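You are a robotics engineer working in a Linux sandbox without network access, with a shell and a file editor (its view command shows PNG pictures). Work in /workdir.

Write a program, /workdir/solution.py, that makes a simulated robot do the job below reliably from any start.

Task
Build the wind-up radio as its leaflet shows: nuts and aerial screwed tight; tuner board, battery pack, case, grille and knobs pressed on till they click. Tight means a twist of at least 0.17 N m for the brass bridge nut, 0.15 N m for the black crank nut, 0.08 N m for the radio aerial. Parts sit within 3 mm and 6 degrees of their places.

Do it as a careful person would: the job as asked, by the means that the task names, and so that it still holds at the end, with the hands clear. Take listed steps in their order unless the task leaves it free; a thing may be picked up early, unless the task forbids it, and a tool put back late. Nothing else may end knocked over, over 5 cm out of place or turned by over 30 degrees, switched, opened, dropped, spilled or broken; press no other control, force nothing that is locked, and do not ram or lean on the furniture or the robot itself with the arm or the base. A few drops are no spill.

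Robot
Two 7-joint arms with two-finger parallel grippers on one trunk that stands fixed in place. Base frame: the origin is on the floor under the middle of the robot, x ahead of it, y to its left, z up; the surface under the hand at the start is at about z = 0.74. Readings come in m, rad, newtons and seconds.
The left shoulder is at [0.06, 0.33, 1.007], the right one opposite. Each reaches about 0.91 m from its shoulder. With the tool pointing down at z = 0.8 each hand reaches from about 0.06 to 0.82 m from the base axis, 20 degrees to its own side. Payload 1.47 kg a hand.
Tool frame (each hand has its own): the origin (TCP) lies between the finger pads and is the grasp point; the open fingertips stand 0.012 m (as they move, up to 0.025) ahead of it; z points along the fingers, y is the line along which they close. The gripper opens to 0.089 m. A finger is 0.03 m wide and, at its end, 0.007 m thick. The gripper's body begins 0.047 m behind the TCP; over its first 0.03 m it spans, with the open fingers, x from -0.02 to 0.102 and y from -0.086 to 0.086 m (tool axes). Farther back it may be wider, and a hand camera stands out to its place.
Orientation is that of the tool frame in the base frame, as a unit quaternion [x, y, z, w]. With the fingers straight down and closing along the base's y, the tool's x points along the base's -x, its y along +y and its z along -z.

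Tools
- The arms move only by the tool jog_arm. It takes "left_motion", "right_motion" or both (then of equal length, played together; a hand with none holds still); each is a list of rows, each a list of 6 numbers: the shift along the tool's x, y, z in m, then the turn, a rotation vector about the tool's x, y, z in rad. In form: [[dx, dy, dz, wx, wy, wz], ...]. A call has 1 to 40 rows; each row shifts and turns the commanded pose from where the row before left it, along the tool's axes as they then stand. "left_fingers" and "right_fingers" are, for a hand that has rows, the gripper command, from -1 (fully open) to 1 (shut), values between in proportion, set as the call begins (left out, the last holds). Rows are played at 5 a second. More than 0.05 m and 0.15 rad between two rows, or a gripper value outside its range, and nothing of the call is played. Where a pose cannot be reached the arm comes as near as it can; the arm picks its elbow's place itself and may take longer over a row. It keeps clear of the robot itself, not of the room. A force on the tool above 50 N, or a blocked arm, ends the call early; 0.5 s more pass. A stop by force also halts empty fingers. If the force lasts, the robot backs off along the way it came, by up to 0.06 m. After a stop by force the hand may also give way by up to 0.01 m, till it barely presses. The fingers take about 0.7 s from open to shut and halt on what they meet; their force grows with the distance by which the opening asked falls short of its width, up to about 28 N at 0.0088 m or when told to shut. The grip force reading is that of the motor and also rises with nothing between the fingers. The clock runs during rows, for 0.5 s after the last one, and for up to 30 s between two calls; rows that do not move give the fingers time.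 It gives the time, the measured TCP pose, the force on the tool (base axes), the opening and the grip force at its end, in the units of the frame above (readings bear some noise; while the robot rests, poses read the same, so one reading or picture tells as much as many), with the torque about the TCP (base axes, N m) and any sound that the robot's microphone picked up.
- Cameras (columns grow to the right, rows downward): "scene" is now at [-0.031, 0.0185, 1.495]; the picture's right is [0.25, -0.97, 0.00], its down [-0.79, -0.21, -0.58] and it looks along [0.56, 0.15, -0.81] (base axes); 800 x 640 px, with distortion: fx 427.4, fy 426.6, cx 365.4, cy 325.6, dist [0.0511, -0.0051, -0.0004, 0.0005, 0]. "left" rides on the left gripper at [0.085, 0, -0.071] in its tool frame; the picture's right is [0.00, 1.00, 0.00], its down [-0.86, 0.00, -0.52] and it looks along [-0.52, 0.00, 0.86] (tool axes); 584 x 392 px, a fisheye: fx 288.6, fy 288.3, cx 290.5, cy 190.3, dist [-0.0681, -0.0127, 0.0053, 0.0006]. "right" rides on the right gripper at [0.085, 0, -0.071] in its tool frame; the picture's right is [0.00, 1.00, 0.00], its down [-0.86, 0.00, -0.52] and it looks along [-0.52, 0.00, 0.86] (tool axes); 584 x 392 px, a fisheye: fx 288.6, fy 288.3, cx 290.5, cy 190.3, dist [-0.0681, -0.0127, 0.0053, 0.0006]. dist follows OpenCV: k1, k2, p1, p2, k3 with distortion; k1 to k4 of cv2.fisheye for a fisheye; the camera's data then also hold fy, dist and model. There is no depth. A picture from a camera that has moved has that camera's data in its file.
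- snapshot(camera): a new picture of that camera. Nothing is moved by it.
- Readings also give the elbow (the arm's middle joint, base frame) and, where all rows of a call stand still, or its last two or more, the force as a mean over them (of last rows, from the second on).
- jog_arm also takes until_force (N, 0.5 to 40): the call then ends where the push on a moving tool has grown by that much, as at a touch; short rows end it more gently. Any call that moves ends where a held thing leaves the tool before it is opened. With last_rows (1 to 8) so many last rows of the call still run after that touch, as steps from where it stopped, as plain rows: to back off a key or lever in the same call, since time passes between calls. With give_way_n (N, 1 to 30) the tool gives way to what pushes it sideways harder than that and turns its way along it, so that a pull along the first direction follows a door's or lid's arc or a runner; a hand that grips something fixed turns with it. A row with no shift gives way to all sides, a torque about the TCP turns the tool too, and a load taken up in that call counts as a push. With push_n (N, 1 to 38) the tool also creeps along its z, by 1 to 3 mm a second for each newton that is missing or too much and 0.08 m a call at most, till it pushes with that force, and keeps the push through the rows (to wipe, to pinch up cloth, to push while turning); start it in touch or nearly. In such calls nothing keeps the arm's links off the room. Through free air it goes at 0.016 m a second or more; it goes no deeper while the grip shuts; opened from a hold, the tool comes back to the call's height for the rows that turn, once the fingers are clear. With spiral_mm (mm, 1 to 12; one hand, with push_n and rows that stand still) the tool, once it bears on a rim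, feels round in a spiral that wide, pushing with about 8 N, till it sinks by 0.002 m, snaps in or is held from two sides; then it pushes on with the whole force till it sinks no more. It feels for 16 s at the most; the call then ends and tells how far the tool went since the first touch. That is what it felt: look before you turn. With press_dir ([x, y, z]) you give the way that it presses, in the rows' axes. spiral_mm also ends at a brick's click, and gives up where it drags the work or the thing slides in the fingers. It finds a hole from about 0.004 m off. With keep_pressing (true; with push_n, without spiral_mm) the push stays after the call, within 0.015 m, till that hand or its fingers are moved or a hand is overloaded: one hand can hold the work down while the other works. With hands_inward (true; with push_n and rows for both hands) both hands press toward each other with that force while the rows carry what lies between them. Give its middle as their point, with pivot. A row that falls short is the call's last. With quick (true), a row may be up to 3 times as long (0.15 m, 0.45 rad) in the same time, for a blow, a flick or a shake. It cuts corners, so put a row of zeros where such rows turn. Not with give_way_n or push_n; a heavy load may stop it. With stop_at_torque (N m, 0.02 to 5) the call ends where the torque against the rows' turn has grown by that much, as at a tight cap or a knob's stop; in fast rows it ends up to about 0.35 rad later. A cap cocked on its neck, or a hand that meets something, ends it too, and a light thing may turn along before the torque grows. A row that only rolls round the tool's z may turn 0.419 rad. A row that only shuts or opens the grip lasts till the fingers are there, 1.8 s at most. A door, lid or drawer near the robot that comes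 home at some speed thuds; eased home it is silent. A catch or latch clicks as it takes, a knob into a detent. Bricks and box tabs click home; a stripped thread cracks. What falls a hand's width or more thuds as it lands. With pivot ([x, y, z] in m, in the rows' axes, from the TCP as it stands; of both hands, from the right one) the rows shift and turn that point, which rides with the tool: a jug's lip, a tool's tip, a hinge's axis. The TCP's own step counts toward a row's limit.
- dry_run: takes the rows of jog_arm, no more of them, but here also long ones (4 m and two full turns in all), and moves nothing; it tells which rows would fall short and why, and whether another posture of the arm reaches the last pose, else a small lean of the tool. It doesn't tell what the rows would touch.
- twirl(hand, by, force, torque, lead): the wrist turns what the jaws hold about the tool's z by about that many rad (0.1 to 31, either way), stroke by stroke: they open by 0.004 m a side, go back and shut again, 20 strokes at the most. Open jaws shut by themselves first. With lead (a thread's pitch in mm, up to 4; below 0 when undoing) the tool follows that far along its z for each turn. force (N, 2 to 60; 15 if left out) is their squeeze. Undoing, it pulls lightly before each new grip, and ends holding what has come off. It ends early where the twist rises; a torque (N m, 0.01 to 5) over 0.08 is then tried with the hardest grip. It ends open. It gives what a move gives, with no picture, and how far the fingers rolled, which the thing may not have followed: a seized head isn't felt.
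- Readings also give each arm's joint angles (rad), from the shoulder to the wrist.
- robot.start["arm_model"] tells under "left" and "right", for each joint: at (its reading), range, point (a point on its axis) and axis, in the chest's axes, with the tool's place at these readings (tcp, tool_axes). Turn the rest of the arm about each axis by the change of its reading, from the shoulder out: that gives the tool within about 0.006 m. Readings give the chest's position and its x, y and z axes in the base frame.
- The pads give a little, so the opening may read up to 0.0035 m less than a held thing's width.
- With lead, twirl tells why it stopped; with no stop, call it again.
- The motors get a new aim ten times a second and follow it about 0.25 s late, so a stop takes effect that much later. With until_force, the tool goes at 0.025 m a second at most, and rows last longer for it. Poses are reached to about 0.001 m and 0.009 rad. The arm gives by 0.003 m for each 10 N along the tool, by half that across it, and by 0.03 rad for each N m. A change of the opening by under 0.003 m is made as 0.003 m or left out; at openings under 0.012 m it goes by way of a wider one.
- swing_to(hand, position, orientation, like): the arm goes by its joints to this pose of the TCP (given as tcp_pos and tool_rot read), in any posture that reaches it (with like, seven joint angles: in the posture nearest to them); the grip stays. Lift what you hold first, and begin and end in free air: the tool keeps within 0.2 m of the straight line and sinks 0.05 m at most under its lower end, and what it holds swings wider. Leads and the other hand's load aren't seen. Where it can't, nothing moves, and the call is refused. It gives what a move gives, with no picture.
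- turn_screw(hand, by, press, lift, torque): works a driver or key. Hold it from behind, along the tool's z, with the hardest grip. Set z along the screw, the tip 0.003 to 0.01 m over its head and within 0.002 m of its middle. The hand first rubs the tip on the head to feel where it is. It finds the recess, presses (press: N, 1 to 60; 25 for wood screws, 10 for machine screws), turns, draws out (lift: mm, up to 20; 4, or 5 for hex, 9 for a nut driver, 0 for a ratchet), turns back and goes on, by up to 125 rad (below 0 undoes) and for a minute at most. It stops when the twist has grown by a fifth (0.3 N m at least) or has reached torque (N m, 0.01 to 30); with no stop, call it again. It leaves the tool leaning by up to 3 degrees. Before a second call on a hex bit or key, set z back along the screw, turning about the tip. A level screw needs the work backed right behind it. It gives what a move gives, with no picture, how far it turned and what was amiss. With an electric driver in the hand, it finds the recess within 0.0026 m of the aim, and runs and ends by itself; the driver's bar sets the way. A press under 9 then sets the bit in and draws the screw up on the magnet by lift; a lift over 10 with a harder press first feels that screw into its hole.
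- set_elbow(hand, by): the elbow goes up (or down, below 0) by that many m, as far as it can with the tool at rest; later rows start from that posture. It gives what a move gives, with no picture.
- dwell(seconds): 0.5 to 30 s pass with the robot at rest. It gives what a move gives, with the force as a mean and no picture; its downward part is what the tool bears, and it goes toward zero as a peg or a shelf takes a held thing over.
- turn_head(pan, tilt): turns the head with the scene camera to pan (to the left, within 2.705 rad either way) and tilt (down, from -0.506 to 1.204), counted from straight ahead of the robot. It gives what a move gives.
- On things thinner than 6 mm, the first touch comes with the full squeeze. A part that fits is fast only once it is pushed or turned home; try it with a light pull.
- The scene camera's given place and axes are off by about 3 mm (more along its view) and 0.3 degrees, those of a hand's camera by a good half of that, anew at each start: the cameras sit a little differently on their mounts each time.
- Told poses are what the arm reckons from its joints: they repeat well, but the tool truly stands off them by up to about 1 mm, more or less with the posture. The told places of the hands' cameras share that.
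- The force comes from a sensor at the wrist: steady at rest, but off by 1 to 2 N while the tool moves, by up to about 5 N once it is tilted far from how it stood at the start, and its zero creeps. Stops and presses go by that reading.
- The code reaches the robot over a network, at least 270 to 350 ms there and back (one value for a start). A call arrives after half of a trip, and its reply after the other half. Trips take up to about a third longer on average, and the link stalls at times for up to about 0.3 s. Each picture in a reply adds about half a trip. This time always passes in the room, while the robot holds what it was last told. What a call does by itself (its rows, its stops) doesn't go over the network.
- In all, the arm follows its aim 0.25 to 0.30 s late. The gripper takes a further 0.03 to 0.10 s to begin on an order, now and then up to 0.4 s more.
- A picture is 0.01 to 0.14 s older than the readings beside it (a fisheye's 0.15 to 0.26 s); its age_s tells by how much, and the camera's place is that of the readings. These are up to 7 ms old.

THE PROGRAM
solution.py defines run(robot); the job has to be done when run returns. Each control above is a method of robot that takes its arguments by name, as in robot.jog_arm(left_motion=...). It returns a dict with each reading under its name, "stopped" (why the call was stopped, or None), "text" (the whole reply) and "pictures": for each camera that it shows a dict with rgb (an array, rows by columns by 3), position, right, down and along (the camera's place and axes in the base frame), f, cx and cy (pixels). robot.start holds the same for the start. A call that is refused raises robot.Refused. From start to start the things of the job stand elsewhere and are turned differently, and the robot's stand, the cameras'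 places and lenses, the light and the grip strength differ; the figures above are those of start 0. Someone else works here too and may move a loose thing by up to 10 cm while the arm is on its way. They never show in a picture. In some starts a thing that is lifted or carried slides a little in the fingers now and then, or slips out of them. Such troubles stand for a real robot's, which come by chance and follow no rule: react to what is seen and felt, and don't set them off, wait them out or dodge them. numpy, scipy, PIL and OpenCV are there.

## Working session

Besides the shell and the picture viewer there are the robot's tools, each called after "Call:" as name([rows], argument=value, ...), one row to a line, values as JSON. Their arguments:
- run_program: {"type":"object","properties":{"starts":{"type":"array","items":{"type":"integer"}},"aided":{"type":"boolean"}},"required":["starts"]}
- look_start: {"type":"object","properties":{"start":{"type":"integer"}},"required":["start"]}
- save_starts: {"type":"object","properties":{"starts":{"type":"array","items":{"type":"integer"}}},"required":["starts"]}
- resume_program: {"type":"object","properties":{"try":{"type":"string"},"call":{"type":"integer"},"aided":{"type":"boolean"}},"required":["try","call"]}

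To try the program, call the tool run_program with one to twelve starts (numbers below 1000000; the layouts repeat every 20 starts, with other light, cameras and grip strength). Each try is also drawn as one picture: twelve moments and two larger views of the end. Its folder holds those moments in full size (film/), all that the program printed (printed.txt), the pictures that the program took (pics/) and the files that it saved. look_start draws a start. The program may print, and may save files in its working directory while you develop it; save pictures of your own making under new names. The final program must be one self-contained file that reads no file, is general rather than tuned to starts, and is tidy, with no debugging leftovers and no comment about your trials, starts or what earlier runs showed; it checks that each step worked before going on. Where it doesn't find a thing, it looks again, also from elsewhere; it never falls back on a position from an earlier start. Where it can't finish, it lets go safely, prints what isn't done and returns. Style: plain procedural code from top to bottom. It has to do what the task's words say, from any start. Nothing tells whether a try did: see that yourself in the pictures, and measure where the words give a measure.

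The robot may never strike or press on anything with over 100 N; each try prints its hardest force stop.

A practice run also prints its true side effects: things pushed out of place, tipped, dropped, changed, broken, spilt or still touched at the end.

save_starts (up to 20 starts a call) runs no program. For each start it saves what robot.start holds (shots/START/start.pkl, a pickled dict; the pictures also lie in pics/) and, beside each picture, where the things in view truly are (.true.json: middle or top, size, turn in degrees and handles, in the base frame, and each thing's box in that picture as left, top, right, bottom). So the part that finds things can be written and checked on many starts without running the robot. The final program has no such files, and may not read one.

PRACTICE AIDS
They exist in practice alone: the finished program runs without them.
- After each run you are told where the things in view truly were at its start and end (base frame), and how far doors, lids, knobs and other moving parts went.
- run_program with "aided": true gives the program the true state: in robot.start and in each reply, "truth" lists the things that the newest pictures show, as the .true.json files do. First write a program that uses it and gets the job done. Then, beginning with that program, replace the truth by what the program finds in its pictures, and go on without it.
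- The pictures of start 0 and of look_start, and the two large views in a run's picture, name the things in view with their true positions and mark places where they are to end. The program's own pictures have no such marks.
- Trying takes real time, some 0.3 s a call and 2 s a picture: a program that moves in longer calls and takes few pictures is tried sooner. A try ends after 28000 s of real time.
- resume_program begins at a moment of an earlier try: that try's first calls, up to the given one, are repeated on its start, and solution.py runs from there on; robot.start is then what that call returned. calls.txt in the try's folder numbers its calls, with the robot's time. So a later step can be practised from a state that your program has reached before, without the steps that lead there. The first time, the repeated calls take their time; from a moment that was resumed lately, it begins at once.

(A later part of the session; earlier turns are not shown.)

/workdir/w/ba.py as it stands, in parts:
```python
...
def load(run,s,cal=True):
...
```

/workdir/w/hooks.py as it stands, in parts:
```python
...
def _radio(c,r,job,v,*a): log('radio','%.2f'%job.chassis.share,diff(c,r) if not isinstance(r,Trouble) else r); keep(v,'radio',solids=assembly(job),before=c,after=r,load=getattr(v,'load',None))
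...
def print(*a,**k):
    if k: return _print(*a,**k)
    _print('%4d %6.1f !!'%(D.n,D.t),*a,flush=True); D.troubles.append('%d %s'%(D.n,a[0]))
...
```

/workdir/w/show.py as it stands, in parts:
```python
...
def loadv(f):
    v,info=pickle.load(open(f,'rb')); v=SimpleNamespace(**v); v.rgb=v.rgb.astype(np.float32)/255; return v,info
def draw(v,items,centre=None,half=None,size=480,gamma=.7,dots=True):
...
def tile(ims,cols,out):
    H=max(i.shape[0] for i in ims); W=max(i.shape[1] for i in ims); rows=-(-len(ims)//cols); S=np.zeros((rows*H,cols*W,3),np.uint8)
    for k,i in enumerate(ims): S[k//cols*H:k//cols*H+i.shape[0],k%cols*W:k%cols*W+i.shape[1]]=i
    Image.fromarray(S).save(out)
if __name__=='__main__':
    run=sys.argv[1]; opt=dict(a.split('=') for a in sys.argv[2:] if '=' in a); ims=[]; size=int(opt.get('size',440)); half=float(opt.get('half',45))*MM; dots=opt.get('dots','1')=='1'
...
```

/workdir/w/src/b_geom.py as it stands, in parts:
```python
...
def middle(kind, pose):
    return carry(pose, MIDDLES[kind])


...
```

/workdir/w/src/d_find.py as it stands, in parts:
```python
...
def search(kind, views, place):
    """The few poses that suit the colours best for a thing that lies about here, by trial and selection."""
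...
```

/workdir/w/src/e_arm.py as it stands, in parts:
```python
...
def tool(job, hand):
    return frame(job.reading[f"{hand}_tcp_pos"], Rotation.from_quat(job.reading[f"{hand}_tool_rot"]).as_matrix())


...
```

```bash
cd /workdir/runs; awk '/==== 12 /,/==== end/' 013_start5/log.txt | cut -c1-200 | sed 's/the commanded pose is now the measured one//; s/ (left hand)//; s/ (right hand)//'; grep -B7 -A22 "691 .*!!" 013_start9/log.txt | cut -c1-220
```

```text
 451 1075.9 ==== 12 case
 451 1075.9 plan case[685. 423. 779.] tilt0 c2.2 s0.76 left w20 th0 tip[ 0. 16. 57.] pick 0 0s
 452 1078.9  . jog_arm left motion=1 fingers=0.324 [ 200.   599.6 1119.8] F [-0.3, -0.1, -0.8] Tz 0.0 w29.5 
 453 1080.6  . jog_arm right motion=4 [549.4   6.7 928.4] F [-0.1, 0.6, 0.1] Tz 0.01 w65.7 
 454 1083.7  . swing_to right  [ 330.  -310.1 1379.2] F [-0.3, 0.6, -0.8] Tz -0.07 w65.7 
 455 1086.2  . swing_to left  [675.5 404.4 934.8] F [-0.3, -0.1, -0.7] Tz 0.01 w29.5 
 457 1088.4  . jog_arm left motion=5 [685.6 408.6 854.8] F [-0.3, -0.1, -0.5] Tz 0.01 w29.5 
 459 1089.7 still True case[685. 424. 779.] tilt0 c1.9 s0.62 [-0.2  0.  -0.1]
 460 1091.5  . jog_arm left motion=1 [686.  407.6 850. ] F [-0.3, 0.1, -0.2] Tz 0.01 w29.5 
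 461 1094.0  . jog_arm left motion=5 until_force=5.0 [685.5 407.6 827.3] F [-0.5, -0.3, 0.3] Tz 0.0 w29.5 stopped in row 5: touch
 462 1095.0  . jog_arm left motion=1 fingers=0.324 [685.5 407.6 827.3] F [-0.6, 0.0, -0.2] Tz 0.01 w29.5 
 463 1096.3  . jog_arm left motion=2 [685.6 407.3 855.3] F [-0.4, 0.1, -0.5] Tz 0.0 w29.5 
 463 1096.3 !! case: the fingers met something on their way to the case
 463 1096.3 examine [0.69 0.42 0.78] 0.1954310675438775
 464 1098.0  . jog_arm left motion=1 fingers=-1.0 [685.6 407.2 855. ] F [-0.5, 0.1, -0.6] Tz 0.0 w88.3 
 465 1099.5  . jog_arm left motion=2 [675.3 406.6 923.3] F [-0.2, 0.1, -0.2] Tz 0.0 w88.3 
 466 1101.3  . swing_to left  [ 617.1  423.9 1019.4] F [-1.3, -0.5, -1.1] Tz 0.04 w88.3 
 469 1105.5  . swing_to left  [ 685.2  309.6 1001.3] F [-0.9, -0.2, 0.0] Tz -0.03 w88.3 
 472 1111.9  . swing_to left  [ 628.   522.5 1001.6] F [-0.4, -0.1, -1.2] Tz 0.02 w88.3 
 474 1113.2 recognised case[686. 424. 779.] tilt0 c2.2 s0.73?; knob[696. 316. 748.] tilt0 c2.2 s0.56?; missing []
 474 1113.2 plan case[686. 424. 779.] tilt0 c2.2 s0.73 left w20 th0 tip[ 0. 16. 64.] pick 0 0s
 475 1117.2  . jog_arm left motion=1 fingers=0.324 [ 628.   522.3 1001.4] F [-0.5, 0.0, -1.4] Tz 0.02 w30.1 
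 476 1119.7  . swing_to left  [675.5 406.1 935.2] F [-0.3, 0.2, -0.6] Tz 0.0 w30.1 
 478 1121.9  . jog_arm left motion=5 [686.2 407.8 854.8] F [-0.4, 0.1, -0.9] Tz 0.01 w30.1 
 480 1123.2 still True case[686. 424. 779.] tilt0 c2.1 s0.68 [0.  0.3 0.1]
 481 1124.9  . jog_arm left motion=1 [686.  408.2 849.8] F [-0.4, 0.1, -0.5] Tz 0.01 w30.1 
 482 1127.0  . jog_arm left motion=4 until_force=5.0 [685.8 408.2 829.3] F [-0.6, 0.0, -0.6] Tz 0.0 w30.1 
 483 1128.2  . jog_arm left motion=1 fingers=1.0 [685.7 408.2 829.3] F [-0.9, -0.1, -0.6] Tz 0.02 w21.1 
 484 1129.7  . jog_arm left motion=3 [685.2 408.6 853.6] F [-0.3, 0.1, -3.3] Tz 0.0 w20.8 
 486 1135.5  . jog_arm left motion=23 [538.1  90.4 907.7] F [-0.6, -0.1, -2.6] Tz 0.01 w20.8 
 488 1136.9 load case 0.56 [4.49 4.4  4.4 ] [ 0.1 -0.  -0.2] [-0.   0.2  0. ]
 488 1136.9 radio 0.44 [0. 0. 0.] [0. 0. 0.]
 489 1139.5  . jog_arm left motion=2 [535.8  91.  887. ] F [-0.5, 0.0, -3.1] Tz 0.02 w20.8 
 491 1140.8 load case 0.58 [4.54 4.34 4.34] [ 0. -0. -0.] [-0.  0.  0.]
 491 1140.8 radio 0.44 [0. 0. 0.] [0. 0. 0.]
 492 1143.4  . jog_arm left motion=1 [536.8  91.4 885.8] F [-0.6, 0.0, -3.1] Tz 0.01 w20.8 
 492 1143.4 height 44.9
 493 1146.5  . jog_arm left motion=6 until_force=4.0 [537.   90.8 842.4] F [-0.6, -0.1, -2.3] Tz 0.0 w20.8 stopped in row 6: touch
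 493 1146.5 height 1.6
 493 1146.5 height 1.6
 494 1148.6  . jog_arm left motion=6 push_n=12 press_dir=[-0. -0.  1.] [537.3  90.3 841.9] F [-6.4, 1.5, 9.6] Tz -0.04 w20.8 
 495 1150.6  . jog_arm left motion=6 push_n=22 press_dir=[-0.01 -0.    1.  ] [536.8  90.6 841.1] F [-11.0, 4.0, 19.2] Tz -0.12 w20.8 heard: snap
 496 1152.7  . jog_arm left motion=6 push_n=1 press_dir=[-0. -0.  1.] [536.8  90.7 841.1] F [0.1, -2.0, -1.4] Tz -0.2 w20.8 
 497 1153.9  . jog_arm left motion=1 fingers=0.324 [537.2  91.5 839.8] F [-0.4, 0.2, -0.4] Tz 0.01 w30.4 
 498 1155.2  . jog_arm left motion=2 [536.9  90.8 868.1] F [-0.5, 0.2, -1.0] Tz 0.01 w30.4 
 500 1156.5 radio 0.60 [-0.3 -1.  -0. ] [-0.  -0.  -0.3]
 500 1156.5 still True case[552.  82. 791.] tilt0 c2.0 s0.61 [ 0. -0.  0.]
 500 1156.5 ==== end case True 81s
 683 1582.5  . jog_arm left motion=6 [398.2 505.  791.9] F [0.1, 0.2, 2.0] Tz 0.0 w34.5 
 685 1583.9 still True knob[399. 505. 747.] tilt0 c2.1 s0.54 [ 0.4  0.7 -0.1]
 686 1585.5  . jog_arm left motion=1 [399.3 505.1 787.2] F [0.1, 0.3, 1.8] Tz 0.0 w34.5 
 687 1587.5  . jog_arm left motion=4 until_force=5.0 [399.5 505.2 768.2] F [0.1, 0.3, 1.9] Tz 0.0 w34.5 
 688 1588.8  . jog_arm left motion=1 fingers=1.0 [399.4 505.5 768.5] F [0.0, 0.3, 2.3] Tz 0.0 w24.9 
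 689 1590.3  . jog_arm left motion=3 [399.6 505.8 793.9] F [0.1, 0.2, 1.9] Tz 0.0 w24.9 
 691 1593.2  . jog_arm left motion=14 [437.1 254.3 848.4] F [-0.1, 0.5, 2.0] Tz 0.0 w0.0 stopped in row 9 (left hand): the held thing left the tool; the commanded pose is now the measured one
 691 1593.2 !! knob: the knob slipped out of the fingers
 691 1593.2 examine [0.44 0.25 0.75] 0.05
 692 1595.2  . jog_arm left motion=1 fingers=-1.0 [437.1 253.9 848.3] F [0.1, 0.4, 2.1] Tz 0.0 w88.5 
 694 1597.3  . jog_arm left motion=4 [427.4 237.7 844.6] F [0.3, 0.2, 1.7] Tz -0.01 w88.5 
 697 1600.4  . jog_arm left motion=2 [427.4 237.7 923.7] F [0.2, 0.4, 1.9] Tz -0.01 w88.5 
 698 1604.7  . swing_to left  [429.5 242.3 925.5] F [0.0, 0.2, 1.8] Tz -0.01 w88.5 
 700 1606.9  . jog_arm left motion=5 [429.2 241.2 845.4] F [0.2, 0.4, 1.7] Tz 0.0 w88.5 
 703 1610.5  . jog_arm left motion=4 [429.6 240.6 925.8] F [-0.1, 0.4, 2.0] Tz -0.02 w88.5 
 704 1613.0  . swing_to left  [450.3 247.5 925.6] F [-0.4, 0.0, 1.9] Tz 0.0 w88.5 
 706 1615.2  . jog_arm left motion=5 [449.6 246.5 844.9] F [0.1, 0.1, 1.9] Tz 0.0 w88.5 
 708 1616.6 recognised missing ['knob']
 708 1616.6 examine [0.44 0.25 0.75] 0.13
 710 1620.0  . jog_arm left motion=5 [497.8 220.1 914.3] F [0.1, 0.3, 2.0] Tz 0.01 w88.5 
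 713 1623.2  . jog_arm left motion=2 [497.3 220.  926. ] F [-0.1, 0.3, 1.9] Tz 0.0 w88.5 
 714 1626.5  . swing_to left  [371.8 350.5 914.5] F [-0.2, 0.8, 2.1] Tz -0.01 w88.5 
 715 1627.8  . swing_to left  [375.6 361.5 930.2] F [-0.4, 0.9, 1.7] Tz -0.03 w88.5 
 717 1629.9  . jog_arm left motion=4 [375.1 360.6 878.6] F [0.0, 0.9, 2.1] Tz -0.05 w88.5 
 720 1633.0  . jog_arm left motion=2 [374.9 360.6 929.7] F [-0.6, 0.8, 2.0] Tz 0.01 w88.5 
 721 1635.5  . swing_to left  [402.7 193.4 925.7] F [0.1, 0.1, 1.5] Tz -0.01 w88.5 
 723 1637.3  . jog_arm left motion=3 [401.3 195.2 914.1] F [0.0, 0.1, 1.9] Tz -0.01 w88.5 
 725 1638.6 recognised knob[354. 357. 752.] tilt90 c1.8 s0.73?; missing []
 725 1638.6 examine [0.35 0.36 0.75] 0.05
 726 1641.0  . jog_arm left motion=2 [401.6 195.  926.1] F [0.2, 0.4, 1.7] Tz -0.01 w88.5 
```

```bash
cd /workdir/runs; f(){ cut -c1-210 | sed 's/the commanded pose is now the measured one//; s/ (left hand)//; s/ (right hand)//; s/ press_dir=\[[^]]*\]//; s/jog_arm //'; }; awk '/==== 15 /,/==== end/' 013_start1/log.txt | f | head -64; grep -B9 -A1 " 213 .*!!" 013_start1/log.txt | f
```

```text
 826 1697.5 ==== 15 grille
 826 1697.5 examine [0.41 0.46 0.75] 0.05
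 827 1700.0  . left motion=1 fingers=-1.0 [517.1  33.8 869.6] F [-0.6, -0.6, 0.1] Tz 0.04 w88.5 
 828 1701.3  . left motion=2 [516.9  34.1 923.1] F [-0.4, -0.6, 0.1] Tz 0.04 w88.5 
 829 1704.3  . swing_to left  [397.7 445.7 924.1] F [-0.6, -0.4, 0.3] Tz 0.02 w88.5 
 831 1707.2  . left motion=5 [397.8 446.  842.6] F [-0.5, -0.4, 0.5] Tz 0.03 w88.5 
 834 1710.6  . left motion=4 [397.1 445.7 924.8] F [-0.6, -0.4, -0.1] Tz 0.02 w88.5 
 835 1715.0  . swing_to left  [400.1 450.1 926.1] F [-0.6, -0.6, 0.3] Tz 0.0 w88.5 
 837 1717.1  . left motion=5 [398.8 449.4 842.9] F [-0.5, -0.5, 0.5] Tz 0.01 w88.5 
 840 1720.6  . left motion=4 [399.5 449.5 926. ] F [-0.4, -0.2, 0.1] Tz 0.0 w88.5 
 841 1723.3  . swing_to left  [420.1 455.9 926.1] F [-0.7, -0.5, 0.2] Tz 0.01 w88.5 
 843 1725.4  . left motion=5 [420.1 454.6 842.6] F [-0.9, -0.7, 0.4] Tz 0.0 w88.5 
 845 1726.7 recognised grille[408. 463. 746.] tilt0 c2.0 s0.73?; missing []
 845 1726.7 plan grille[408. 463. 746.] tilt0 c2.0 s0.73 left w58 th0 tip[0. 0. 2.] pick 0 1s
 846 1730.3  . left motion=1 fingers=-0.527 [420.2 454.6 842.9] F [-0.6, -0.5, 0.2] Tz 0.02 w67.5 
 847 1732.0  . left motion=4 [420.  454.7 931.5] F [-0.9, -0.4, 0.0] Tz 0.01 w67.5 
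 848 1735.8  . swing_to left  [407.6 462.9 928.5] F [-0.7, -0.7, 0.3] Tz 0.04 w67.5 
 850 1738.1  . left motion=6 [407.  463.1 789.1] F [-0.6, -0.8, 0.2] Tz 0.03 w67.5 
 852 1739.4 still True grille[408. 462. 746.] tilt0 c-0.4 s0.73 [-0.  -0.1  0.1]
 853 1741.0  . left motion=1 [407.1 462.2 784.4] F [-0.9, -0.3, -0.2] Tz 0.03 w67.5 
 854 1743.0  . left motion=4 until_force=5.0 [407.6 462.3 762.8] F [-0.4, -0.3, 0.4] Tz 0.03 w67.5 
 855 1744.7  . left motion=1 fingers=1.0 [407.2 462.4 763.3] F [-0.4, -0.6, 0.2] Tz 0.04 w57.9 
 856 1746.2  . left motion=3 [407.2 462.3 788.4] F [-0.6, -0.9, -0.1] Tz 0.03 w57.9 
 858 1749.6  . left motion=11 [544.7 141.  868.3] F [-0.4, -0.8, 0.3] Tz 0.02 w57.6 
 860 1750.9 load grille 0.66 [2.4  3.19 4.28] [-0.8 -0.1 -4.2] [-0.   1.4  0. ]
 860 1750.9 radio 0.65 [ 0.2 -0.6  0.2] [-0. -0.  0.]
 861 1753.3  . left motion=2 [544.  142.8 846. ] F [-0.5, -0.4, -0.1] Tz 0.03 w57.6 
 863 1754.6 load grille 0.72 [4.66 4.87 4.87] [ 0.3  0.  -0.3] [ 0.   0.1 -0. ]
 863 1754.6 radio 0.64 [-0.   0.2  0.2] [-0. -0. -0.]
 864 1756.9  . left motion=1 [544.5 141.5 844.2] F [-0.6, -0.4, 0.2] Tz 0.04 w57.6 
 864 1756.9 height 10.6
 865 1758.5  . left motion=4 until_force=4.0 [544.3 141.7 837.2] F [-0.6, -0.6, 0.7] Tz 0.03 w57.6 stopped in row 4: touch
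 865 1758.5 height 3.6
 865 1758.5 height 3.6
 866 1760.6  . left motion=6 push_n=8 [544.4 141.5 837.1] F [-1.8, 0.3, 7.2] Tz 0.13 w57.6 
 867 1762.6  . left motion=6 push_n=1 [544.3 141.8 837.3] F [-0.4, -0.5, 0.5] Tz 0.04 w57.6 
 867 1762.6 height 3.7
 867 1762.6 height 3.7
 868 1776.0  . left motion=6 push_n=8 spiral_mm=3 [533.7 143.1 837.2] F [-0.1, 1.1, 6.3] Tz -0.04 w57.6 the left tool went since the first touch: [-0.0107, 0.0012, 0.0]
 869 1778.0  . left motion=6 push_n=1 [533.6 143.2 837.4] F [2.9, -1.3, 0.8] Tz -0.01 w57.6 
 869 1778.0 height 3.8
 869 1778.0 height 3.8
 870 1779.6  . left motion=4 [532.1 142.6 862.9] F [-0.6, -0.6, 0.0] Tz 0.04 w57.6 
 870 1779.6 !! grille: no hand gets to the place on the radio
 872 1783.2  . left motion=11 [405.9 462.7 783.9] F [-0.8, -0.7, 0.4] Tz 0.02 w57.6 
 874 1784.5 load grille 0.69 [3.91 4.09 2.97] [-0.   0.1  0. ] [-0.   0.1  0. ]
 875 1786.2  . left motion=1 [407.5 462.9 779.3] F [-0.3, -0.5, 0.2] Tz 0.04 w57.6 
 876 1788.3  . left motion=6 until_force=3.0 [406.8 463.  762.3] F [-0.7, -0.6, 1.0] Tz 0.04 w57.6 stopped in row 5: touch
 877 1789.5  . left motion=1 fingers=-0.527 [406.8 463.  762.3] F [-0.7, -0.7, 0.6] Tz 0.04 w67.5 
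 878 1790.9  . left motion=3 [406.2 464.1 793.6] F [-0.8, -0.5, 0.4] Tz 0.03 w67.5 
 878 1790.9 plan grille[407. 462. 746.] tilt0 c-0.4 s0.69 left w58 th0 tip[0. 0. 2.] pick 0 1s
 879 1793.0  . left motion=1 fingers=-0.527 [406.4 464.  793.4] F [-0.6, -0.5, 0.4] Tz 0.03 w67.5 
 880 1794.7  . left motion=4 [406.3 463.5 928.7] F [-0.6, -0.5, 0.2] Tz 0.03 w67.5 
 881 1799.5  . swing_to left  [407.  462.9 928.7] F [-0.6, -0.7, 0.5] Tz 0.03 w67.5 
 883 1801.8  . left motion=6 [407.1 462.2 789.6] F [-0.6, -0.8, 0.4] Tz 0.03 w67.5 
 885 1803.1 still True grille[406. 463. 746.] tilt0 c1.0 s0.67 [-1.1  0.4  0.1]
 886 1804.7  . left motion=1 [406.4 462.4 783.4] F [-0.7, -0.5, 0.5] Tz 0.02 w67.5 
 887 1806.7  . left motion=4 until_force=5.0 [406.8 462.5 762. ] F [-0.7, -0.4, 0.2] Tz 0.03 w67.5 
 888 1808.4  . left motion=1 fingers=1.0 [406.7 462.5 762.2] F [-0.8, -0.5, 0.3] Tz 0.02 w57.6 
 889 1809.8  . left motion=3 [406.1 462.3 786.9] F [-0.7, -0.5, 0.1] Tz 0.03 w57.6 
 891 1812.3  . left motion=11 [472.8 310.3 827. ] F [-0.8, -0.5, -0.1] Tz 0.03 w0.0 stopped in row 6: the held thing left the tool; 
 891 1812.3 !! grille: the grille slipped out of the fingers
 891 1812.3 examine [0.47 0.31 0.75] 0.05
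 892 1814.0  . left motion=1 fingers=-1.0 [472.9 310.2 826.9] F [-0.7, -0.4, 0.1] Tz 0.03 w88.8 
 202  356.1  . right motion=6 [ 680.2 -194.6  810.5] F [-0.5, -0.5, 0.1] Tz -0.01 w48.9 
 204  357.4 still True red gear[ 658. -203.  754.] tilt64 c1.0 s0.47 [-0.4 -0.2  0. ]
 205  359.1  . right motion=1 [ 679.1 -195.8  805.2] F [-0.9, -0.5, 0.5] Tz -0.02 w48.9 
 206  361.4  . right motion=5 until_force=5.0 [ 672.5 -197.7  777. ] F [-0.5, -0.4, 0.2] Tz -0.01 w48.9 
 207  362.8  . right motion=1 fingers=1.0 [ 672.6 -197.9  777. ] F [-0.5, -0.4, 0.2] Tz -0.01 w38.1 
 208  364.2  . right motion=3 [ 672.3 -197.9  801.5] F [-0.7, -0.3, -0.2] Tz 0.0 w38.1 
 209  364.2  . dry_run right hand would fall short: row 10, 11, 12, 13, 14 (row 10: joint 7 at its end (1 is at the shoulder); short by 0.009 m and 0.035 rad; another posture of the arm reaches the last pose)
 211  370.6  . right motion=24 [ 420.1 -180.1 1079.8] F [-0.6, -0.5, 0.0] Tz 0.0 w38.1 
 213  373.7  . right motion=23 [ 398.9 -168.3  963. ] F [-0.6, -0.6, 0.4] Tz 0.04 w0.0 heard: thud | stopped in row 11: the held thing left the tool; the commanded pose is now the measured 
 213  373.7 !! red gear: the red gear slipped out of the fingers
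 213  373.7 examine [ 0.41 -0.17  0.76] 0.05
```

```bash
cd /workdir/runs; f(){ cut -c1-210 | sed 's/the commanded pose is now the measured one//; s/ (left hand)//; s/ (right hand)//; s/ press_dir=\[[^]]*\]//; s/jog_arm //'; }; grep -h "plan " 013_start3/log.txt | head -8 | f; for s in 5 9 14 1; do awk '/==== 15 /,/==== end/' 013_start$s/log.txt | grep -E "load|push|until_force=4|height" | uniq | f | tail -8; echo; done;  awk '/==== 3 /,/==== end/' 013_start12/log.txt | grep -E "plan|!!|load|height|until_force=4" | f; awk '/==== 0 /,/==== end/' 013_start12/log.txt | grep -E "plan|!!|load|height|until_force=4|push" | f;  awk '/==== 5 /,/!!/' 013_start12/log.txt | grep -E "plan|!!|load|height|until_force=4|push|still" | f
```

```text
  44   95.9 plan dynamo[ 734. -102.  756.] tilt0 c0.7 s0.61 left w28 th30 tip[12.  0. 21.] pick 30 1s
  75  155.2 plan drum[ 591. -329.  780.] tilt0 c1.7 s0.53 right w16 th10 tip[ 1.  0. 57.] pick 10 4s
 104  198.9 plan drum[ 590. -328.  780.] tilt0 c1.6 s0.35 right w16 th10 tip[-6.  0. 54.] pick 10 4s
 130  245.5 plan cream gear[ 446. -126.  757.] tilt0 c1.8 s0.50 left w43 th0 tip[ 0.  0. 14.] pick 0 2s
 156  290.5 plan red gear[727.  -8. 757.] tilt0 c2.3 s0.58 left w38 th20 tip[ 2.  0. 24.] pick 20 1s
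 180  330.2 plan spacer[418. -49. 758.] tilt0 c0.8 s0.75 left w16 th0 tip[ 0.  0. 20.] pick 0 2s
 218  392.5 plan failed spacer[404.  71. 760.] tilt1 c0.1 s0.77
 218  392.5 plan failed spacer[404.  71. 760.] tilt1 c0.1 s0.77
 597 1308.7  . left motion=6 push_n=12 [550.5   5.4 838.1] F [-4.8, 4.3, 12.0] Tz 0.02 w57.7 
 598 1310.7  . left motion=6 push_n=22 [551.1   4.6 836.4] F [-9.4, 6.6, 22.5] Tz 0.04 w57.7 
 599 1312.8  . left motion=6 push_n=31 [551.2   4.5 836.3] F [-13.1, 9.3, 30.8] Tz 0.04 w57.7 
 600 1314.8  . left motion=6 push_n=1 [549.9   5.4 837. ] F [0.4, -0.8, 0.5] Tz 0.02 w57.7 
 611 1328.3  . left motion=4 until_force=4.0 [549.7   5.8 855.9] F [-0.2, 0.0, -0.4] Tz 0.01 w0.0 
 612 1330.4  . left motion=6 push_n=5 [550.3   5.2 853.1] F [-0.2, -0.2, 5.2] Tz 0.01 w0.0 
 613 1332.4  . left motion=6 push_n=22 [550.2   5.1 851.6] F [-9.2, 6.1, 23.1] Tz 0.02 w0.0 heard: snap
 614 1334.5  . left motion=6 push_n=1 [548.9   5.4 852.1] F [0.1, 0.3, 0.6] Tz 0.02 w0.0 

 834 1818.9 height 4.1
 835 1827.4  . left motion=6 push_n=8 spiral_mm=3 [525.  169.4 839.4] F [-0.1, 0.6, 2.1] Tz -0.01 w57.6 the left tool went since the first touch: [-0.0027, -0.0001, -0.0007
 836 1829.5  . left motion=6 push_n=1 [525.4 169.4 840.3] F [-0.1, 0.3, 1.1] Tz -0.01 w57.6 
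 836 1829.5 height 2.8
 837 1831.6  . left motion=6 push_n=12 [526.  169.5 839.1] F [-4.9, 2.2, 11.5] Tz 0.0 w57.6 
 838 1833.7  . left motion=6 push_n=22 [526.4 169.1 837.2] F [-9.9, 4.2, 22.5] Tz -0.07 w57.6 
 839 1835.8  . left motion=6 push_n=31 [526.5 169.1 836.9] F [-11.3, 4.8, 29.5] Tz -0.06 w57.6 heard: snap
 840 1837.9  . left motion=6 push_n=1 [525.3 169.4 837.6] F [0.1, -0.5, 1.3] Tz -0.01 w57.6 heard: pop

 717 1614.1 load grille 0.76 [5.8  5.76 5.76] [-0.1 -0.1 -0.2] [ 0.  -0.4  0. ]
 718 1616.8 height 10.3
 719 1618.6  . left motion=4 until_force=4.0 [593.5 197.2 840.1] F [-0.5, 0.8, 0.7] Tz -0.02 w58.0 stopped in row 4: touch
 719 1618.6 height 2.1
 720 1620.8  . left motion=6 push_n=12 [594.4 197.  839.5] F [-4.8, 2.6, 11.7] Tz -0.03 w58.0 
 721 1623.0  . left motion=6 push_n=22 [594.1 197.2 836.7] F [-11.0, 5.0, 21.1] Tz 0.02 w58.0 heard: snap
 722 1625.1  . left motion=6 push_n=1 [594.1 197.3 836.8] F [-2.1, 2.9, 0.2] Tz 0.02 w58.0 

 945 1896.2  . left motion=6 push_n=12 [534.2 143.  840.2] F [-4.5, 1.8, 11.1] Tz 0.02 w57.9 
 946 1898.2  . left motion=6 push_n=22 [534.8 143.1 836.8] F [-8.6, 3.4, 20.0] Tz 0.03 w57.9 
 947 1900.2  . left motion=6 push_n=31 [534.8 143.1 836.6] F [-13.9, 5.5, 30.3] Tz 0.01 w57.9 
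 948 1902.2  . left motion=6 push_n=1 [534.1 143.3 837.2] F [0.2, 0.0, 1.0] Tz 0.02 w57.9 
 959 1915.6  . left motion=4 until_force=4.0 [534.  143.2 856.9] F [-0.8, -0.4, 0.6] Tz 0.02 w0.0 
 960 1917.6  . left motion=6 push_n=5 [534.1 143.1 853.5] F [-1.8, 0.1, 5.4] Tz 0.02 w0.0 
 961 1919.7  . left motion=6 push_n=22 [534.4 143.1 852. ] F [-11.6, 4.4, 23.8] Tz 0.01 w0.0 heard: snap
 962 1921.7  . left motion=6 push_n=1 [534.  143.4 852.7] F [-0.7, -0.2, 0.6] Tz 0.03 w0.0 

 151  295.4 plan red gear[ 765. -249.  757.] tilt0 c2.0 s0.58 right w38 th20 tip[12.  0. 29.] pick 20 2s
 163  318.4 !! red gear: no hand gets to the place on the radio
 167  321.9 load red gear 0.25 [2.34 2.12 2.12] [-0.4 -0.2 -0.1] [-0.   0.1 -0. ]
 171  329.3 plan red gear[ 765. -249.  757.] tilt0 c2.2 s0.25 right w38 th20 tip[-12.   0.  29.] pick 20 1s
 182  347.9 !! red gear: no hand gets to the place on the radio
 186  351.3 load red gear 0.42 [3.74 2.78 2.78] [-0.  -0.1  0.1] [-0.  0. -0.]
 190  358.5 plan red gear[ 766. -249.  757.] tilt0 c2.4 s0.42 right w38 th20 tip[-2.  0. 25.] pick 20 1s
 201  380.0 !! red gear: no hand gets to the place on the radio
 205  383.5 load red gear 0.44 [4.3  3.5  4.17] [-1.4 -0.2 -0.1] [-0.   0.2 -0. ]
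 209  391.3 plan red gear[ 765. -248.  757.] tilt0 c2.3 s0.44 right w38 th-20 tip[-2.  0. 22.] pick -20 1s
 224  415.1 load red gear 0.40 [3.27 3.16 3.16] [ 0.3 -0.  -0. ] [-0.  -0.1  0. ]
 227  418.8 load red gear 0.36 [2.83 3.   3.  ] [-0.4 -0.1  0.1] [ 0.  -0.1 -0. ]
 230  422.6 load red gear 0.40 [3.02 3.   3.  ] [ 0.4  0.  -0.1] [-0.   0.1  0. ]
 231  424.9 height 46.4
 232  428.1  . right motion=6 until_force=4.0 [599.7 231.7 796.5] F [-0.9, 0.1, 2.2] Tz -0.04 w39.1 stops so far: 1
 232  428.1 height 0.7
 232  428.1 height 0.7
  48  110.9 plan dynamo[386. -98. 756.] tilt0 c1.7 s0.45 left w28 th0 tip[ 0.  0. 14.] pick 0 1s
  65  143.8 load dynamo 0.30 [2.06 2.42 2.42] [-1.4 -0.2 -0.2] [-0.   0.1  0. ]
  68  147.6 load dynamo 0.20 [1.27 1.33 1.94] [1.7 0.2 0.3] [ 0.  -0.2  0. ]
  71  151.2 load dynamo 0.38 [1.53 1.58 2.23] [-7.9 -0.   0.4] [ -0.  -35.4  -0. ]
  74  155.7 load dynamo 0.51 [2.34 2.85 4.08] [5.5 0.  0.4] [-0.  37.7 -0. ]
  76  160.1 height 14.1
  77  162.3  . left motion=4 until_force=4.0 [619.  258.6 791.7] F [-0.1, -0.3, 0.8] Tz -0.01 w28.1 stops so far: 1 | stopped in row 4: touch
  77  162.3 height 0.2
  77  162.3 height 0.2
 278  504.9 plan spacer[ 717. -195.  758.] tilt0 c1.4 s0.65 left w16 th30 tip[ 8. -0. 23.] pick 30 2s
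 285  518.3 still True spacer[ 717. -198.  758.] tilt0 c1.2 s0.57 [-0.2 -2.5  0.1]
 293  530.9 load spacer 0.78 [4.1  4.42 3.8 ] [ 0.8 -0.1 -0.1] [0.  0.3 0. ]
 294  533.3 height 57.4
 295  537.2  . left motion=6 until_force=4.0 [619.2 295.7 797.5] F [-0.4, 0.0, 0.3] Tz -0.03 w15.1 stops so far: 1 | stopped in row 6: touch
 295  537.2 height 0.8
 295  537.2 height 0.8
 299  541.2 still True spacer[636. 284. 775.] tilt0 c0.9 s0.81 [ 0.1 -0.1  5.1]
 316  567.5 still False spacer[636. 284. 770.] tilt0 c0.1 s0.39 [-0.   0.1 -5.4]
 316  567.5 !! spacer: the spacer doesn't sit on its place
```

```bash
cd /workdir/w; python3 - <<'EOF'
from show import *
ims=[]
for f in ['013_start12/v/0068_radio','013_start12/v/0071_radio','013_start12/v/0074_radio','013_start1/v/0860_radio','013_start1/v/0767_radio','013_start14/v/0655_radio','013_start5/v/0561_radio','013_start3/v/0061_radio']:
    v,i=loadv(f'../runs/{f}.pkl'); k,c,h=i['load']
    im=draw(v,[(SHAPES[k],v.tool@h)],middle(k,v.tool@c),.04,360); cv2.putText(im,f[4:],(4,14),0,.5,(255,255,255),1); ims.append(im)
tile(ims,4,'a.png')
EOF
```

```text
(no output)
```

View /workdir/w/a.png

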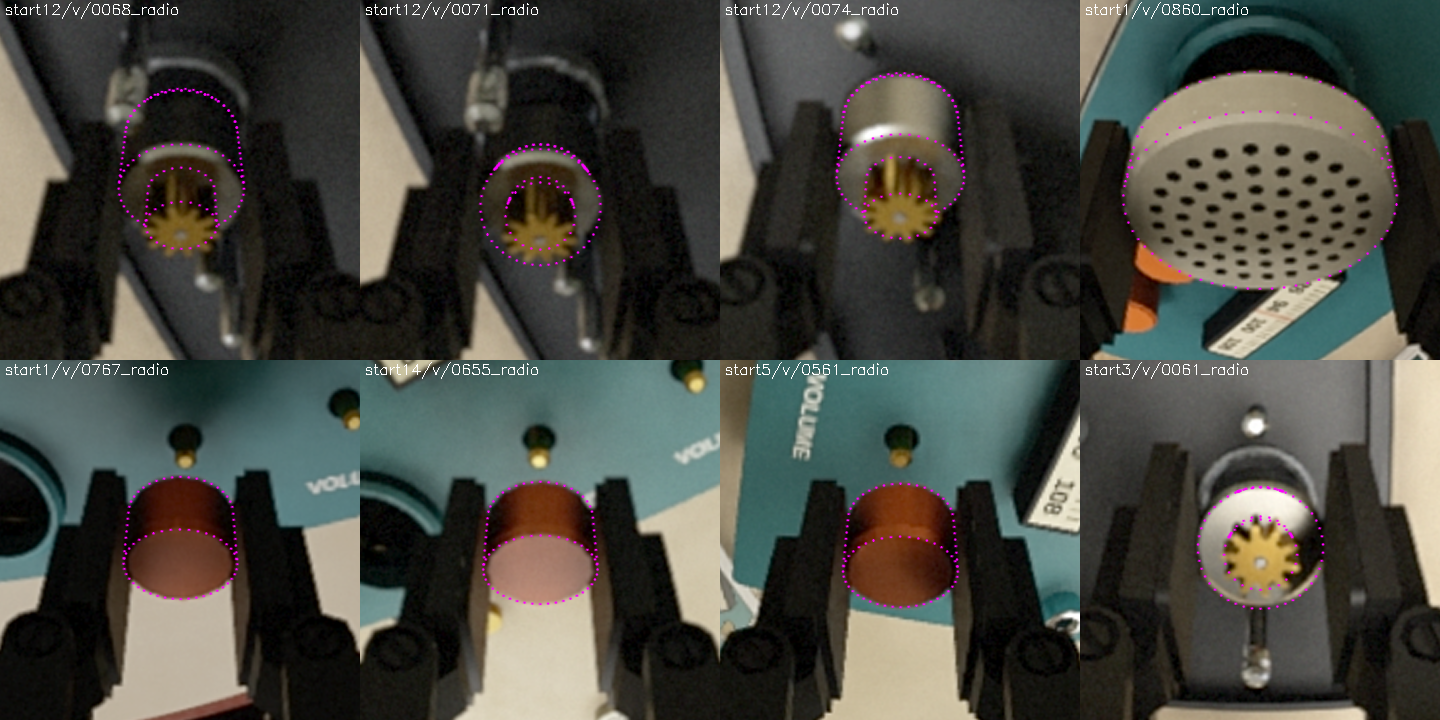

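```bash
cd /workdir/runs; for s in 5 9 14 1; do echo "-- $s"; python3 - $s <<'EOF'
import sys,re
out=''
for l in open(f'013_start{sys.argv[1]}/log.txt'):
    if '====' in l and 'end' not in l:
        if 'P' in out: print(out)
        out=l.split('==== ')[1].strip()+':'
    m=re.search(r'push_n=(\d+).*?(spiral_mm=3)? \[ *([-\d.]+) +([-\d.]+) +([-\d.]+) *\] F \[(.*?)\] Tz \S+ w([\d.]+)(.*)',l)
    if m:
        F=eval(m[6]); out+=' P%s%s z%s F%.0f/%.0f%s;'%(m[1],'spiral' if m[2] else 'tip' if float(m[7])<1 else '',m[5],F[2],(F[0]**2+F[1]**2)**.5,' '+re.search(r'heard: ([a-z, ]+)',l)[1].upper() if 'heard' in l else '')
    elif 'heard' in l: out+=' ['+re.search(r'heard: ([a-z, ]+)',l)[1]+']'
    m=re.search(r'until_force=4.0 \[ *([-\d.]+) +([-\d.]+) +([-\d.]+)',l)
    if m: out+=' touch%s;'%m[3]
    m=re.search(r'plan .*(th-?\d+ tip\[.*?\])',l)
    if m and 'put' not in l: out+=' '+re.sub(' +',' ',m[1])
EOF
done
```

```text
-- 5
0 dynamo: th0 tip[ 0. 0. 14.] touch796.2; P8 z790.1 F8/6; P1 z791.1 F-0/1;
9 battery: th-40 tip[-8. 0. 25.] touch808.7; P8 z803. F4/2; P1 z803.1 F-1/1; P12 z801.3 F12/8; P22 z796.2 F20/13 SNAP; P1 z796.6 F1/3;
10 tuner: th0 tip[ 0. 4. 23.] touch815.9; P8 z810. F8/6; P1 z810.1 F2/1; P12 z809.9 F12/7; P22 z806.4 F22/11 SNAP; P1 z806.4 F1/2;
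12 case: th0 tip[ 0. 16. 57.] th0 tip[ 0. 16. 64.] touch842.4; P12 z841.9 F10/7; P22 z841.1 F19/12 SNAP; P1 z841.1 F-1/2;
13 knob: th0 tip[0. 0. 1.] touch843.1; P12 z842.8 F13/7; P22 z841.6 F21/13 SNAP; P1 z841.6 F2/1;
14 knob: th0 tip[0. 0. 4.] touch849.6; touch849.4; P8 z849.4 F10/4; P1 z844.8 F1/3; P12 z843.4 F12/7; P22 z842.2 F22/12 SNAP; P1 z842.3 F0/3;
15 grille: th0 tip[0. 0. 2.] touch838.4; P12 z838.1 F12/6; P22 z836.4 F22/11; P31 z836.3 F31/16; P1 z837. F0/1; touch855.9; P5tip z853.1 F5/0; P22tip z851.6 F23/11 SNAP; P1tip z852.1 F1/0;
16 crank: th0 tip[0. 0. 2.] touch877.3; P8 z859.8 F7/4; P1 z859.8 F2/1;
-- 9
3 red gear: th0 tip[ 0. 0. 25.] touch843.5; P8 z825.3 F2/1; P1 z825. F0/1; touch824.5; P8 z812.3 F2/3; P1 z811.9 F2/4; touch801.7;
9 battery: th-40 tip[-8. 0. 25.] touch811.5; P8 z811.1 F8/3; P1 z811.8 F1/1; P8spiral z800. F2/1; P1 z800.1 F1/1; P12 z799.8 F11/3; P22 z798.3 F22/7; P31 z794.4 F30/10 SNAP; P1 z795.1 F1/0;
10 tuner: th0 tip[ 0. 4. 23.] touch809.8; P12 z809.6 F12/5; P22 z807.4 F21/10 SNAP; P1 z807.5 F4/2;
12 case: th0 tip[ 0. 16. 57.] th0 tip[ 0. 16. 64.] touch842.5; P12 z842.2 F10/5; P22 z841.2 F20/12 SNAP; P1 z841.2 F-1/1;
13 knob: th0 tip[0. 0. 1.] touch843.5; P12 z842.6 F12/4; P22 z841.8 F21/11; P31 z841.5 F31/17; P1 z843.8 F2/1; touch859.; P5tip z857.9 F5/1; P22tip z856.5 F22/10 SNAP; P1tip z858.5 F2/1;
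14 knob: th0 tip[0. 0. 4.] th0 tip[0. 0. 4.] touch852.8; P8 z852.9 F7/2; P1 z853.6 F1/1; P8spiral z844.9 F3/1; P1 z845.9 F1/1; P12 z844.6 F13/7; P22 z842.6 F21/11 SNAP; P1 z842.5 F1/1;
15 grille: th0 tip[0. 0. 2.] touch842.1; P8 z840.3 F7/4; P1 z841.6 F1/0; P8spiral z839.4 F2/1; P1 z840.3 F1/0; P12 z839.1 F12/5; P22 z837.2 F22/11; P31 z836.9 F30/12 SNAP; P1 z837.6 F1/1 POP;
-- 14
9 battery: th-30 tip[-10. 0. 27.] touch812.2; P8 z805.1 F6/1; P1 z805.2 F2/2; P12 z804.1 F12/4; P22 z799.3 F22/8 SNAP; P1 z799.7 F-0/4;
10 tuner: th0 tip[ 0. 4. 23.] touch810.1; P12 z809.8 F12/7; P22 z807. F20/10 SNAP; P1 z807.1 F-0/2;
12 case: th0 tip[ 0. 16. 57.] th0 tip[ 0. 16. 62.] touch841.5; P12 z841.3 F10/7; P22 z840.5 F19/14 SNAP; P1 z840.5 F-2/3;
13 knob: th0 tip[0. 0. 1.] touch849.1; P8 z849.1 F8/5; P1 z849.2 F0/1; P8spiral z843.7 F3/1; P1 z843.9 F1/1; P12 z842.5 F11/7; P22 z841.6 F22/13 SNAP; P1 z841.7 F2/2;
14 knob: th0 tip[0. 0. 4.] touch851.; P8 z845.2 F8/8; P1 z846. F1/3; P12 z844.8 F12/10; P22 z841.8 F21/11 SNAP; P1 z841.8 F-0/3;
15 grille: th0 tip[0. 0. 2.] touch840.1; P12 z839.5 F12/5; P22 z836.7 F21/12 SNAP; P1 z836.8 F0/4;
-- 1
0 dynamo: th0 tip[ 0. 0. 14.] touch796.1; P8 z789.7 F9/5; P1 z789.8 F1/1;
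3 red gear: [thud ] th-20 tip[-2. 0. 25.] touch839.6; P8 z830.6 F1/4; P1 z830.4 F0/4; touch823.5; touch816.1; touch808.6; touch797.1;
5 spacer: th0 tip[ 0. 0. 16.] touch844.4; P8 z824.5 F-0/1; P1 z822.4 F-0/1; touch792.6;
9 battery: th-30 tip[-10. 0. 37.] touch821.2; P12 z816.9 F11/6; P22 z812.1 F22/11 SNAP; P1 z812.4 F2/3;
10 tuner: th0 tip[ 0. 4. 23.] touch815.1; P8 z809.7 F7/6; P1 z810.2 F0/2; P12 z809.6 F11/8; P22 z807.7 F21/13 SNAP; P1 z807.7 F1/2;
12 case: th0 tip[ 0. 16. 57.] th0 tip[ 0. 16. 64.] touch842.5; P12 z842.7 F10/3; P22 z841.4 F20/12 SNAP; P1 z841.4 F-1/1;
13 knob: th0 tip[0. 0. 1.] touch848.8; P8 z848.8 F8/4; P1 z849.8 F1/1; P8spiral z843.2 F3/2; P1 z844.3 F1/2; P12 z842.2 F13/9; P22 z841.1 F22/15; P31 z841.1 F32/21; P1 z843.4 F3/2; touch859.2; P5tip z857.3 F6/4; P22tip z856. F21/12 SNAP; P1tip z856.8 F1/2;
14 knob: th0 tip[0. 0. 4.] touch846.2; P12 z845.9 F12/6; P22 z844.1 F21/12 SNAP; P1 z844.1 F3/2;
15 grille: th0 tip[0. 0. 2.] touch837.2; P8 z837.1 F7/2; P1 z837.3 F0/1; P8spiral z837.2 F6/1; P1 z837.4 F1/3; th0 tip[0. 0. 2.] th0 tip[0. 0. 2.] touch840.5; P12 z840.2 F11/5; P22 z836.8 F20/9; P31 z836.6 F30/15; P1 z837.2 F1/0; touch856.9; P5tip z853.5 F5/2; P22tip z852. F24/12 SNAP; P1tip z852.7 F1/1;
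```

```bash
cd /workdir/w; python3 - <<'EOF'
from show import *
ims=[];im2=[]
for f in ['013_start1/v/0767_radio','013_start14/v/0655_radio','013_start5/v/0561_radio','013_start9/v/0631_radio']:
    v,i=loadv(f'../runs/{f}.pkl'); k,c,h=i['load']
    im=draw(v,[(SHAPES[k],v.tool@c)],middle(k,v.tool@c),.022,380,gamma=.5); cv2.putText(im,f[4:],(4,14),0,.5,(255,255,255),1); ims.append(im)
    im2.append(draw(v,[],middle(k,v.tool@c),.022,380,gamma=.5))
tile(ims+im2,4,'a.png')
EOF
cd ../runs; for s in 1 5 9 14; do grep -hE "load knob|still.*knob" 013_start$s/log.txt | cut -c1-120; echo; done;  grep -h knob ../shots/0/pics/000_*.true.json | head -3; python3 -c "
import json,glob
seen={}
for f in glob.glob('/workdir/shots/*/pics/*.true.json'):
    for t in json.load(open(f))['things']:
        seen.setdefault(t['name'],{k:v for k,v in t.items() if k in('size','handles','top')})
for k,v in seen.items(): print(k,v)
"
```

```text
 759 1593.2 still True knob[330.  76. 748.] tilt0 c0.8 s0.62 [-0.1  0.5 -0. ]
 767 1603.6 load knob 0.62 [1.54 2.91 2.57] [-1.7 -0.   2. ] [-0.   5.5  0. ]
 770 1607.4 load knob 0.58 [2.33 2.38 0.47] [-0.1  0.   0.1] [-0.  0.  0.]
 784 1633.5 still True knob[530.  78. 824.] tilt0 c0.8 s0.69 [0.1 0.2 1.1]
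 798 1652.9 still True knob[529.  78. 824.] tilt0 c1.0 s0.70 [ 0.   0.  -0.7]
 806 1668.7 still True knob[692. 201. 748.] tilt0 c1.8 s0.58 [ 0.6  0.1 -0.2]
 814 1679.8 load knob 0.35 [3.38 3.81 3.95] [-1.7  0.1 -0.2] [ 0.  -0.1  0. ]
 817 1683.5 load knob 0.39 [3.34 3.57 3.86] [ 0.9 -0.1  0.1] [-0.  -0.1 -0. ]
 826 1697.5 still True knob[518.  34. 823.] tilt0 c1.9 s0.61 [ 0.1 -0.  -0.1]

 507 1168.4 still True knob[493. 285. 748.] tilt0 c1.5 s0.58 [ 0.3  1.4 -0.2]
 515 1179.5 load knob 0.44 [3.94 4.34 4.34] [0.  0.  0.2] [ 0.  -0.1  0. ]
 518 1183.3 load knob 0.43 [4.01 4.19 4.19] [ 0.  0. -0.] [ 0. -0.  0.]
 527 1197.5 still True knob[578.  66. 822.] tilt0 c2.1 s0.72 [ 0.  -0.  -0.5]
 553 1240.7 still True knob[697. 316. 746.] tilt0 c1.2 s0.66 [-0.1  0.  -0.1]
 561 1251.8 load knob 0.57 [3.38 3.93 4.31] [-2.   0.  -0.1] [ 0.   5.6 -0. ]
 564 1255.8 load knob 0.56 [3.67 3.74 3.74] [-0.1  0.   0.1] [ 0.   0.1 -0. ]
 576 1275.2 still True knob[599. 106. 822.] tilt0 c1.5 s0.84 [ 0.1 -0.1 -1.1]

 623 1487.8 still True knob[255. 126. 748.] tilt0 c1.4 s0.53 [-0.3  0.6 -0.1]
 631 1499.1 load knob 0.55 [1.67 2.5  1.81] [-1.2 -0.1  0.8] [-0.   5.6  0. ]
 634 1503.1 load knob 0.58 [ 2.04  2.11 -0.03] [-0.1  0.   0.1] [-0.  0.  0.]
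 644 1519.7 still True knob[491. 115. 825.] tilt0 c1.1 s0.68 [0.1 0.1 1.1]
 658 1539.8 still True knob[491. 115. 824.] tilt0 c1.8 s0.71 [ 0.   0.1 -0.6]
 685 1583.9 still True knob[399. 505. 747.] tilt0 c2.1 s0.54 [ 0.4  0.7 -0.1]
 751 1684.5 still True knob[354. 357. 752.] tilt90 c1.8 s0.59 [-0.  -0.1 -0. ]
 759 1696.2 load knob 0.47 [3.39 3.38 3.38] [-0.3 -0.  -0.1] [ 0. -0. -0.]
 787 1739.5 still True knob[395. 203. 748.] tilt0 c1.9 s0.60 [-0.  -0.3 -0.1]
 795 1750.3 load knob 0.49 [3.35 3.98 3.98] [-1.4 -0.   1.5] [-0. -2. -0.]
 798 1754.3 load knob 0.51 [4.28 4.29 4.29] [-0.1  0.1  0.1] [-0. -0. -0.]
 811 1779.7 still True knob[463.  78. 824.] tilt0 c2.1 s0.69 [-0.   0.   0.9]

 647 1498.9 still True knob[330. 142. 748.] tilt0 c1.1 s0.49 [-0.5  0.  -0.1]
 655 1510.5 load knob 0.60 [1.9  2.96 2.53] [-2.  -0.   0.6] [-0.   5.4  0. ]
 658 1514.5 load knob 0.60 [2.35 2.38 0.45] [-0.1  0.   0.1] [-0.  0.  0.]
 671 1538.3 still True knob[557. 142. 825.] tilt0 c0.8 s0.53 [0.  0.1 2.3]
 679 1553.7 still True knob[394. 119. 748.] tilt0 c1.1 s0.62 [-0.3  0.2 -0.1]
 687 1565.0 load knob 0.67 [4.04 4.92 4.92] [-1.8  0.1  1.3] [0.  5.9 0. ]
 690 1569.0 load knob 0.61 [4.69 4.6  4.6 ] [-0.1  0.   0.1] [-0.  0.  0.]
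 701 1587.9 still True knob[530. 106. 823.] tilt0 c1.9 s0.72 [-0.1  0.2 -0.3]

radio chassis {'size': [0.242, 0.154, 0.112]}
spring drum {'size': [0.052, 0.052, 0.08]}
cream gear {'size': [0.043, 0.043, 0.034]}
red gear {'size': [0.038, 0.038, 0.033]}
small dynamo {'size': [0.028, 0.028, 0.032]}
white spacer {'size': [0.015, 0.015, 0.035]}
blue gear bridge {'size': [0.19, 0.026, 0.006]}
small loudspeaker {'size': [0.055, 0.055, 0.048]}
yellow crank {'size': [0.067, 0.022, 0.03]}
brass bridge nut {'size': [0.023, 0.023, 0.014]}
tuner board {'size': [0.084, 0.038, 0.062]}
green battery pack {'size': [0.015, 0.029, 0.05]}
teal radio case {'size': [0.238, 0.15, 0.078]}
speaker grille {'size': [0.058, 0.058, 0.013]}
```

View /workdir/w/a.png

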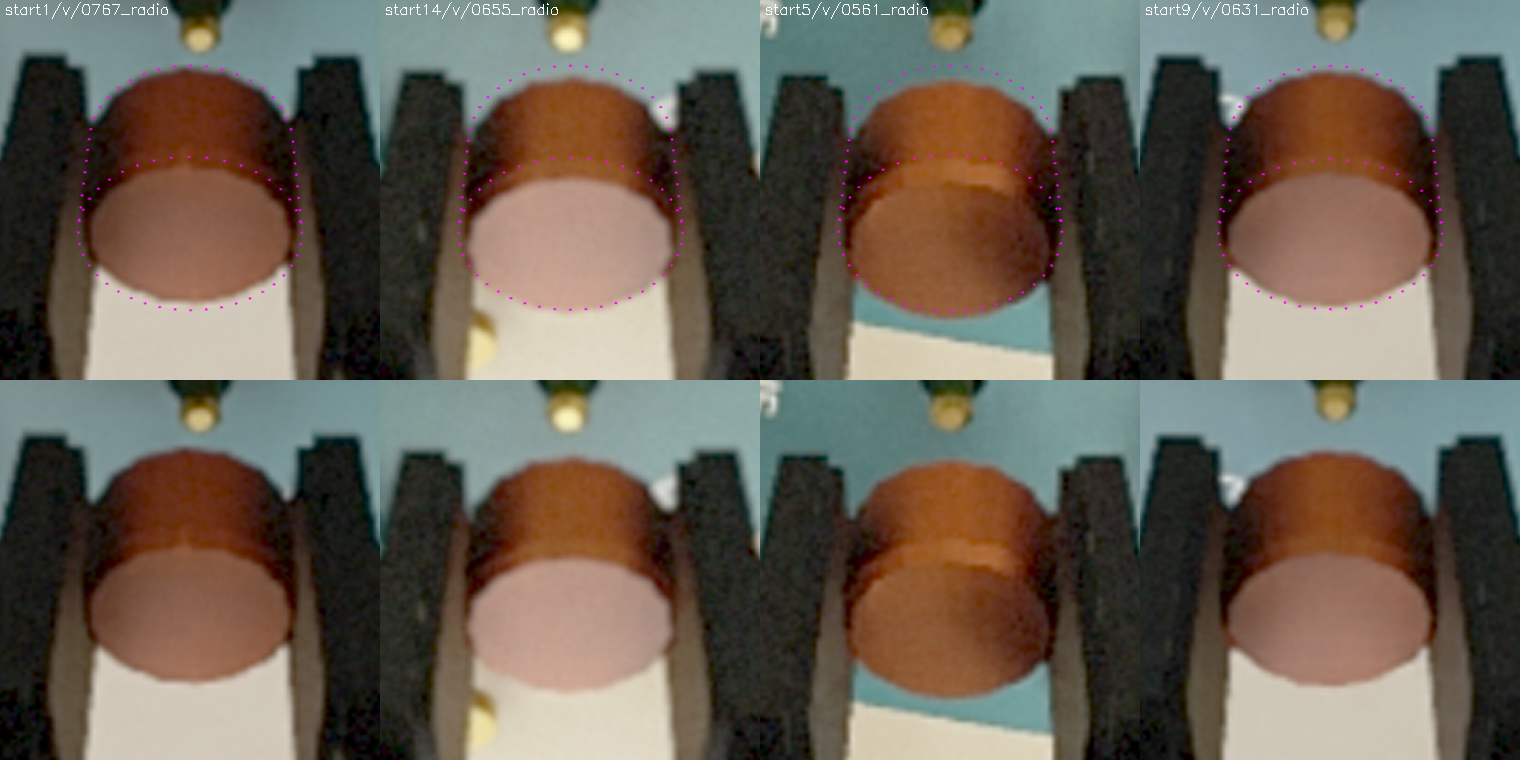

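```bash
cd /workdir/w; cat > t26.py <<'EOF'
from show import *
def loads(runs,kind=None):
    for f in sorted(glob.glob(f'../runs/{runs}/v/*_radio.pkl')):
        v,i=pickle.load(open(f,'rb'))
        if i['load'] and (kind is None or i['load'][0]==kind): yield f,i['load']
if __name__=='__main__':
    L=list(loads(sys.argv[1])); ims=[]
    for k in sys.argv[2:]:
        F=[(f,l) for f,l in L if l[0]==k.replace('_',' ')]
        for f,(kk,c,h) in [F[0],F[-1]]:
            v,i=loadv(f); im=draw(v,[(SHAPES[kk],v.tool@h)],middle(kk,v.tool@h),min(RADII[kk]*1.15,.05),380,gamma=.5); cv2.putText(im,f[12:-4],(4,14),0,.5,(255,255,255),1); ims.append(im)
    tile(ims,4,'a.png')
EOF
python3 t26.py "013_start[59]" grille black_nut brass_nut red_gear spacer crank
```

```text
(no output)
```

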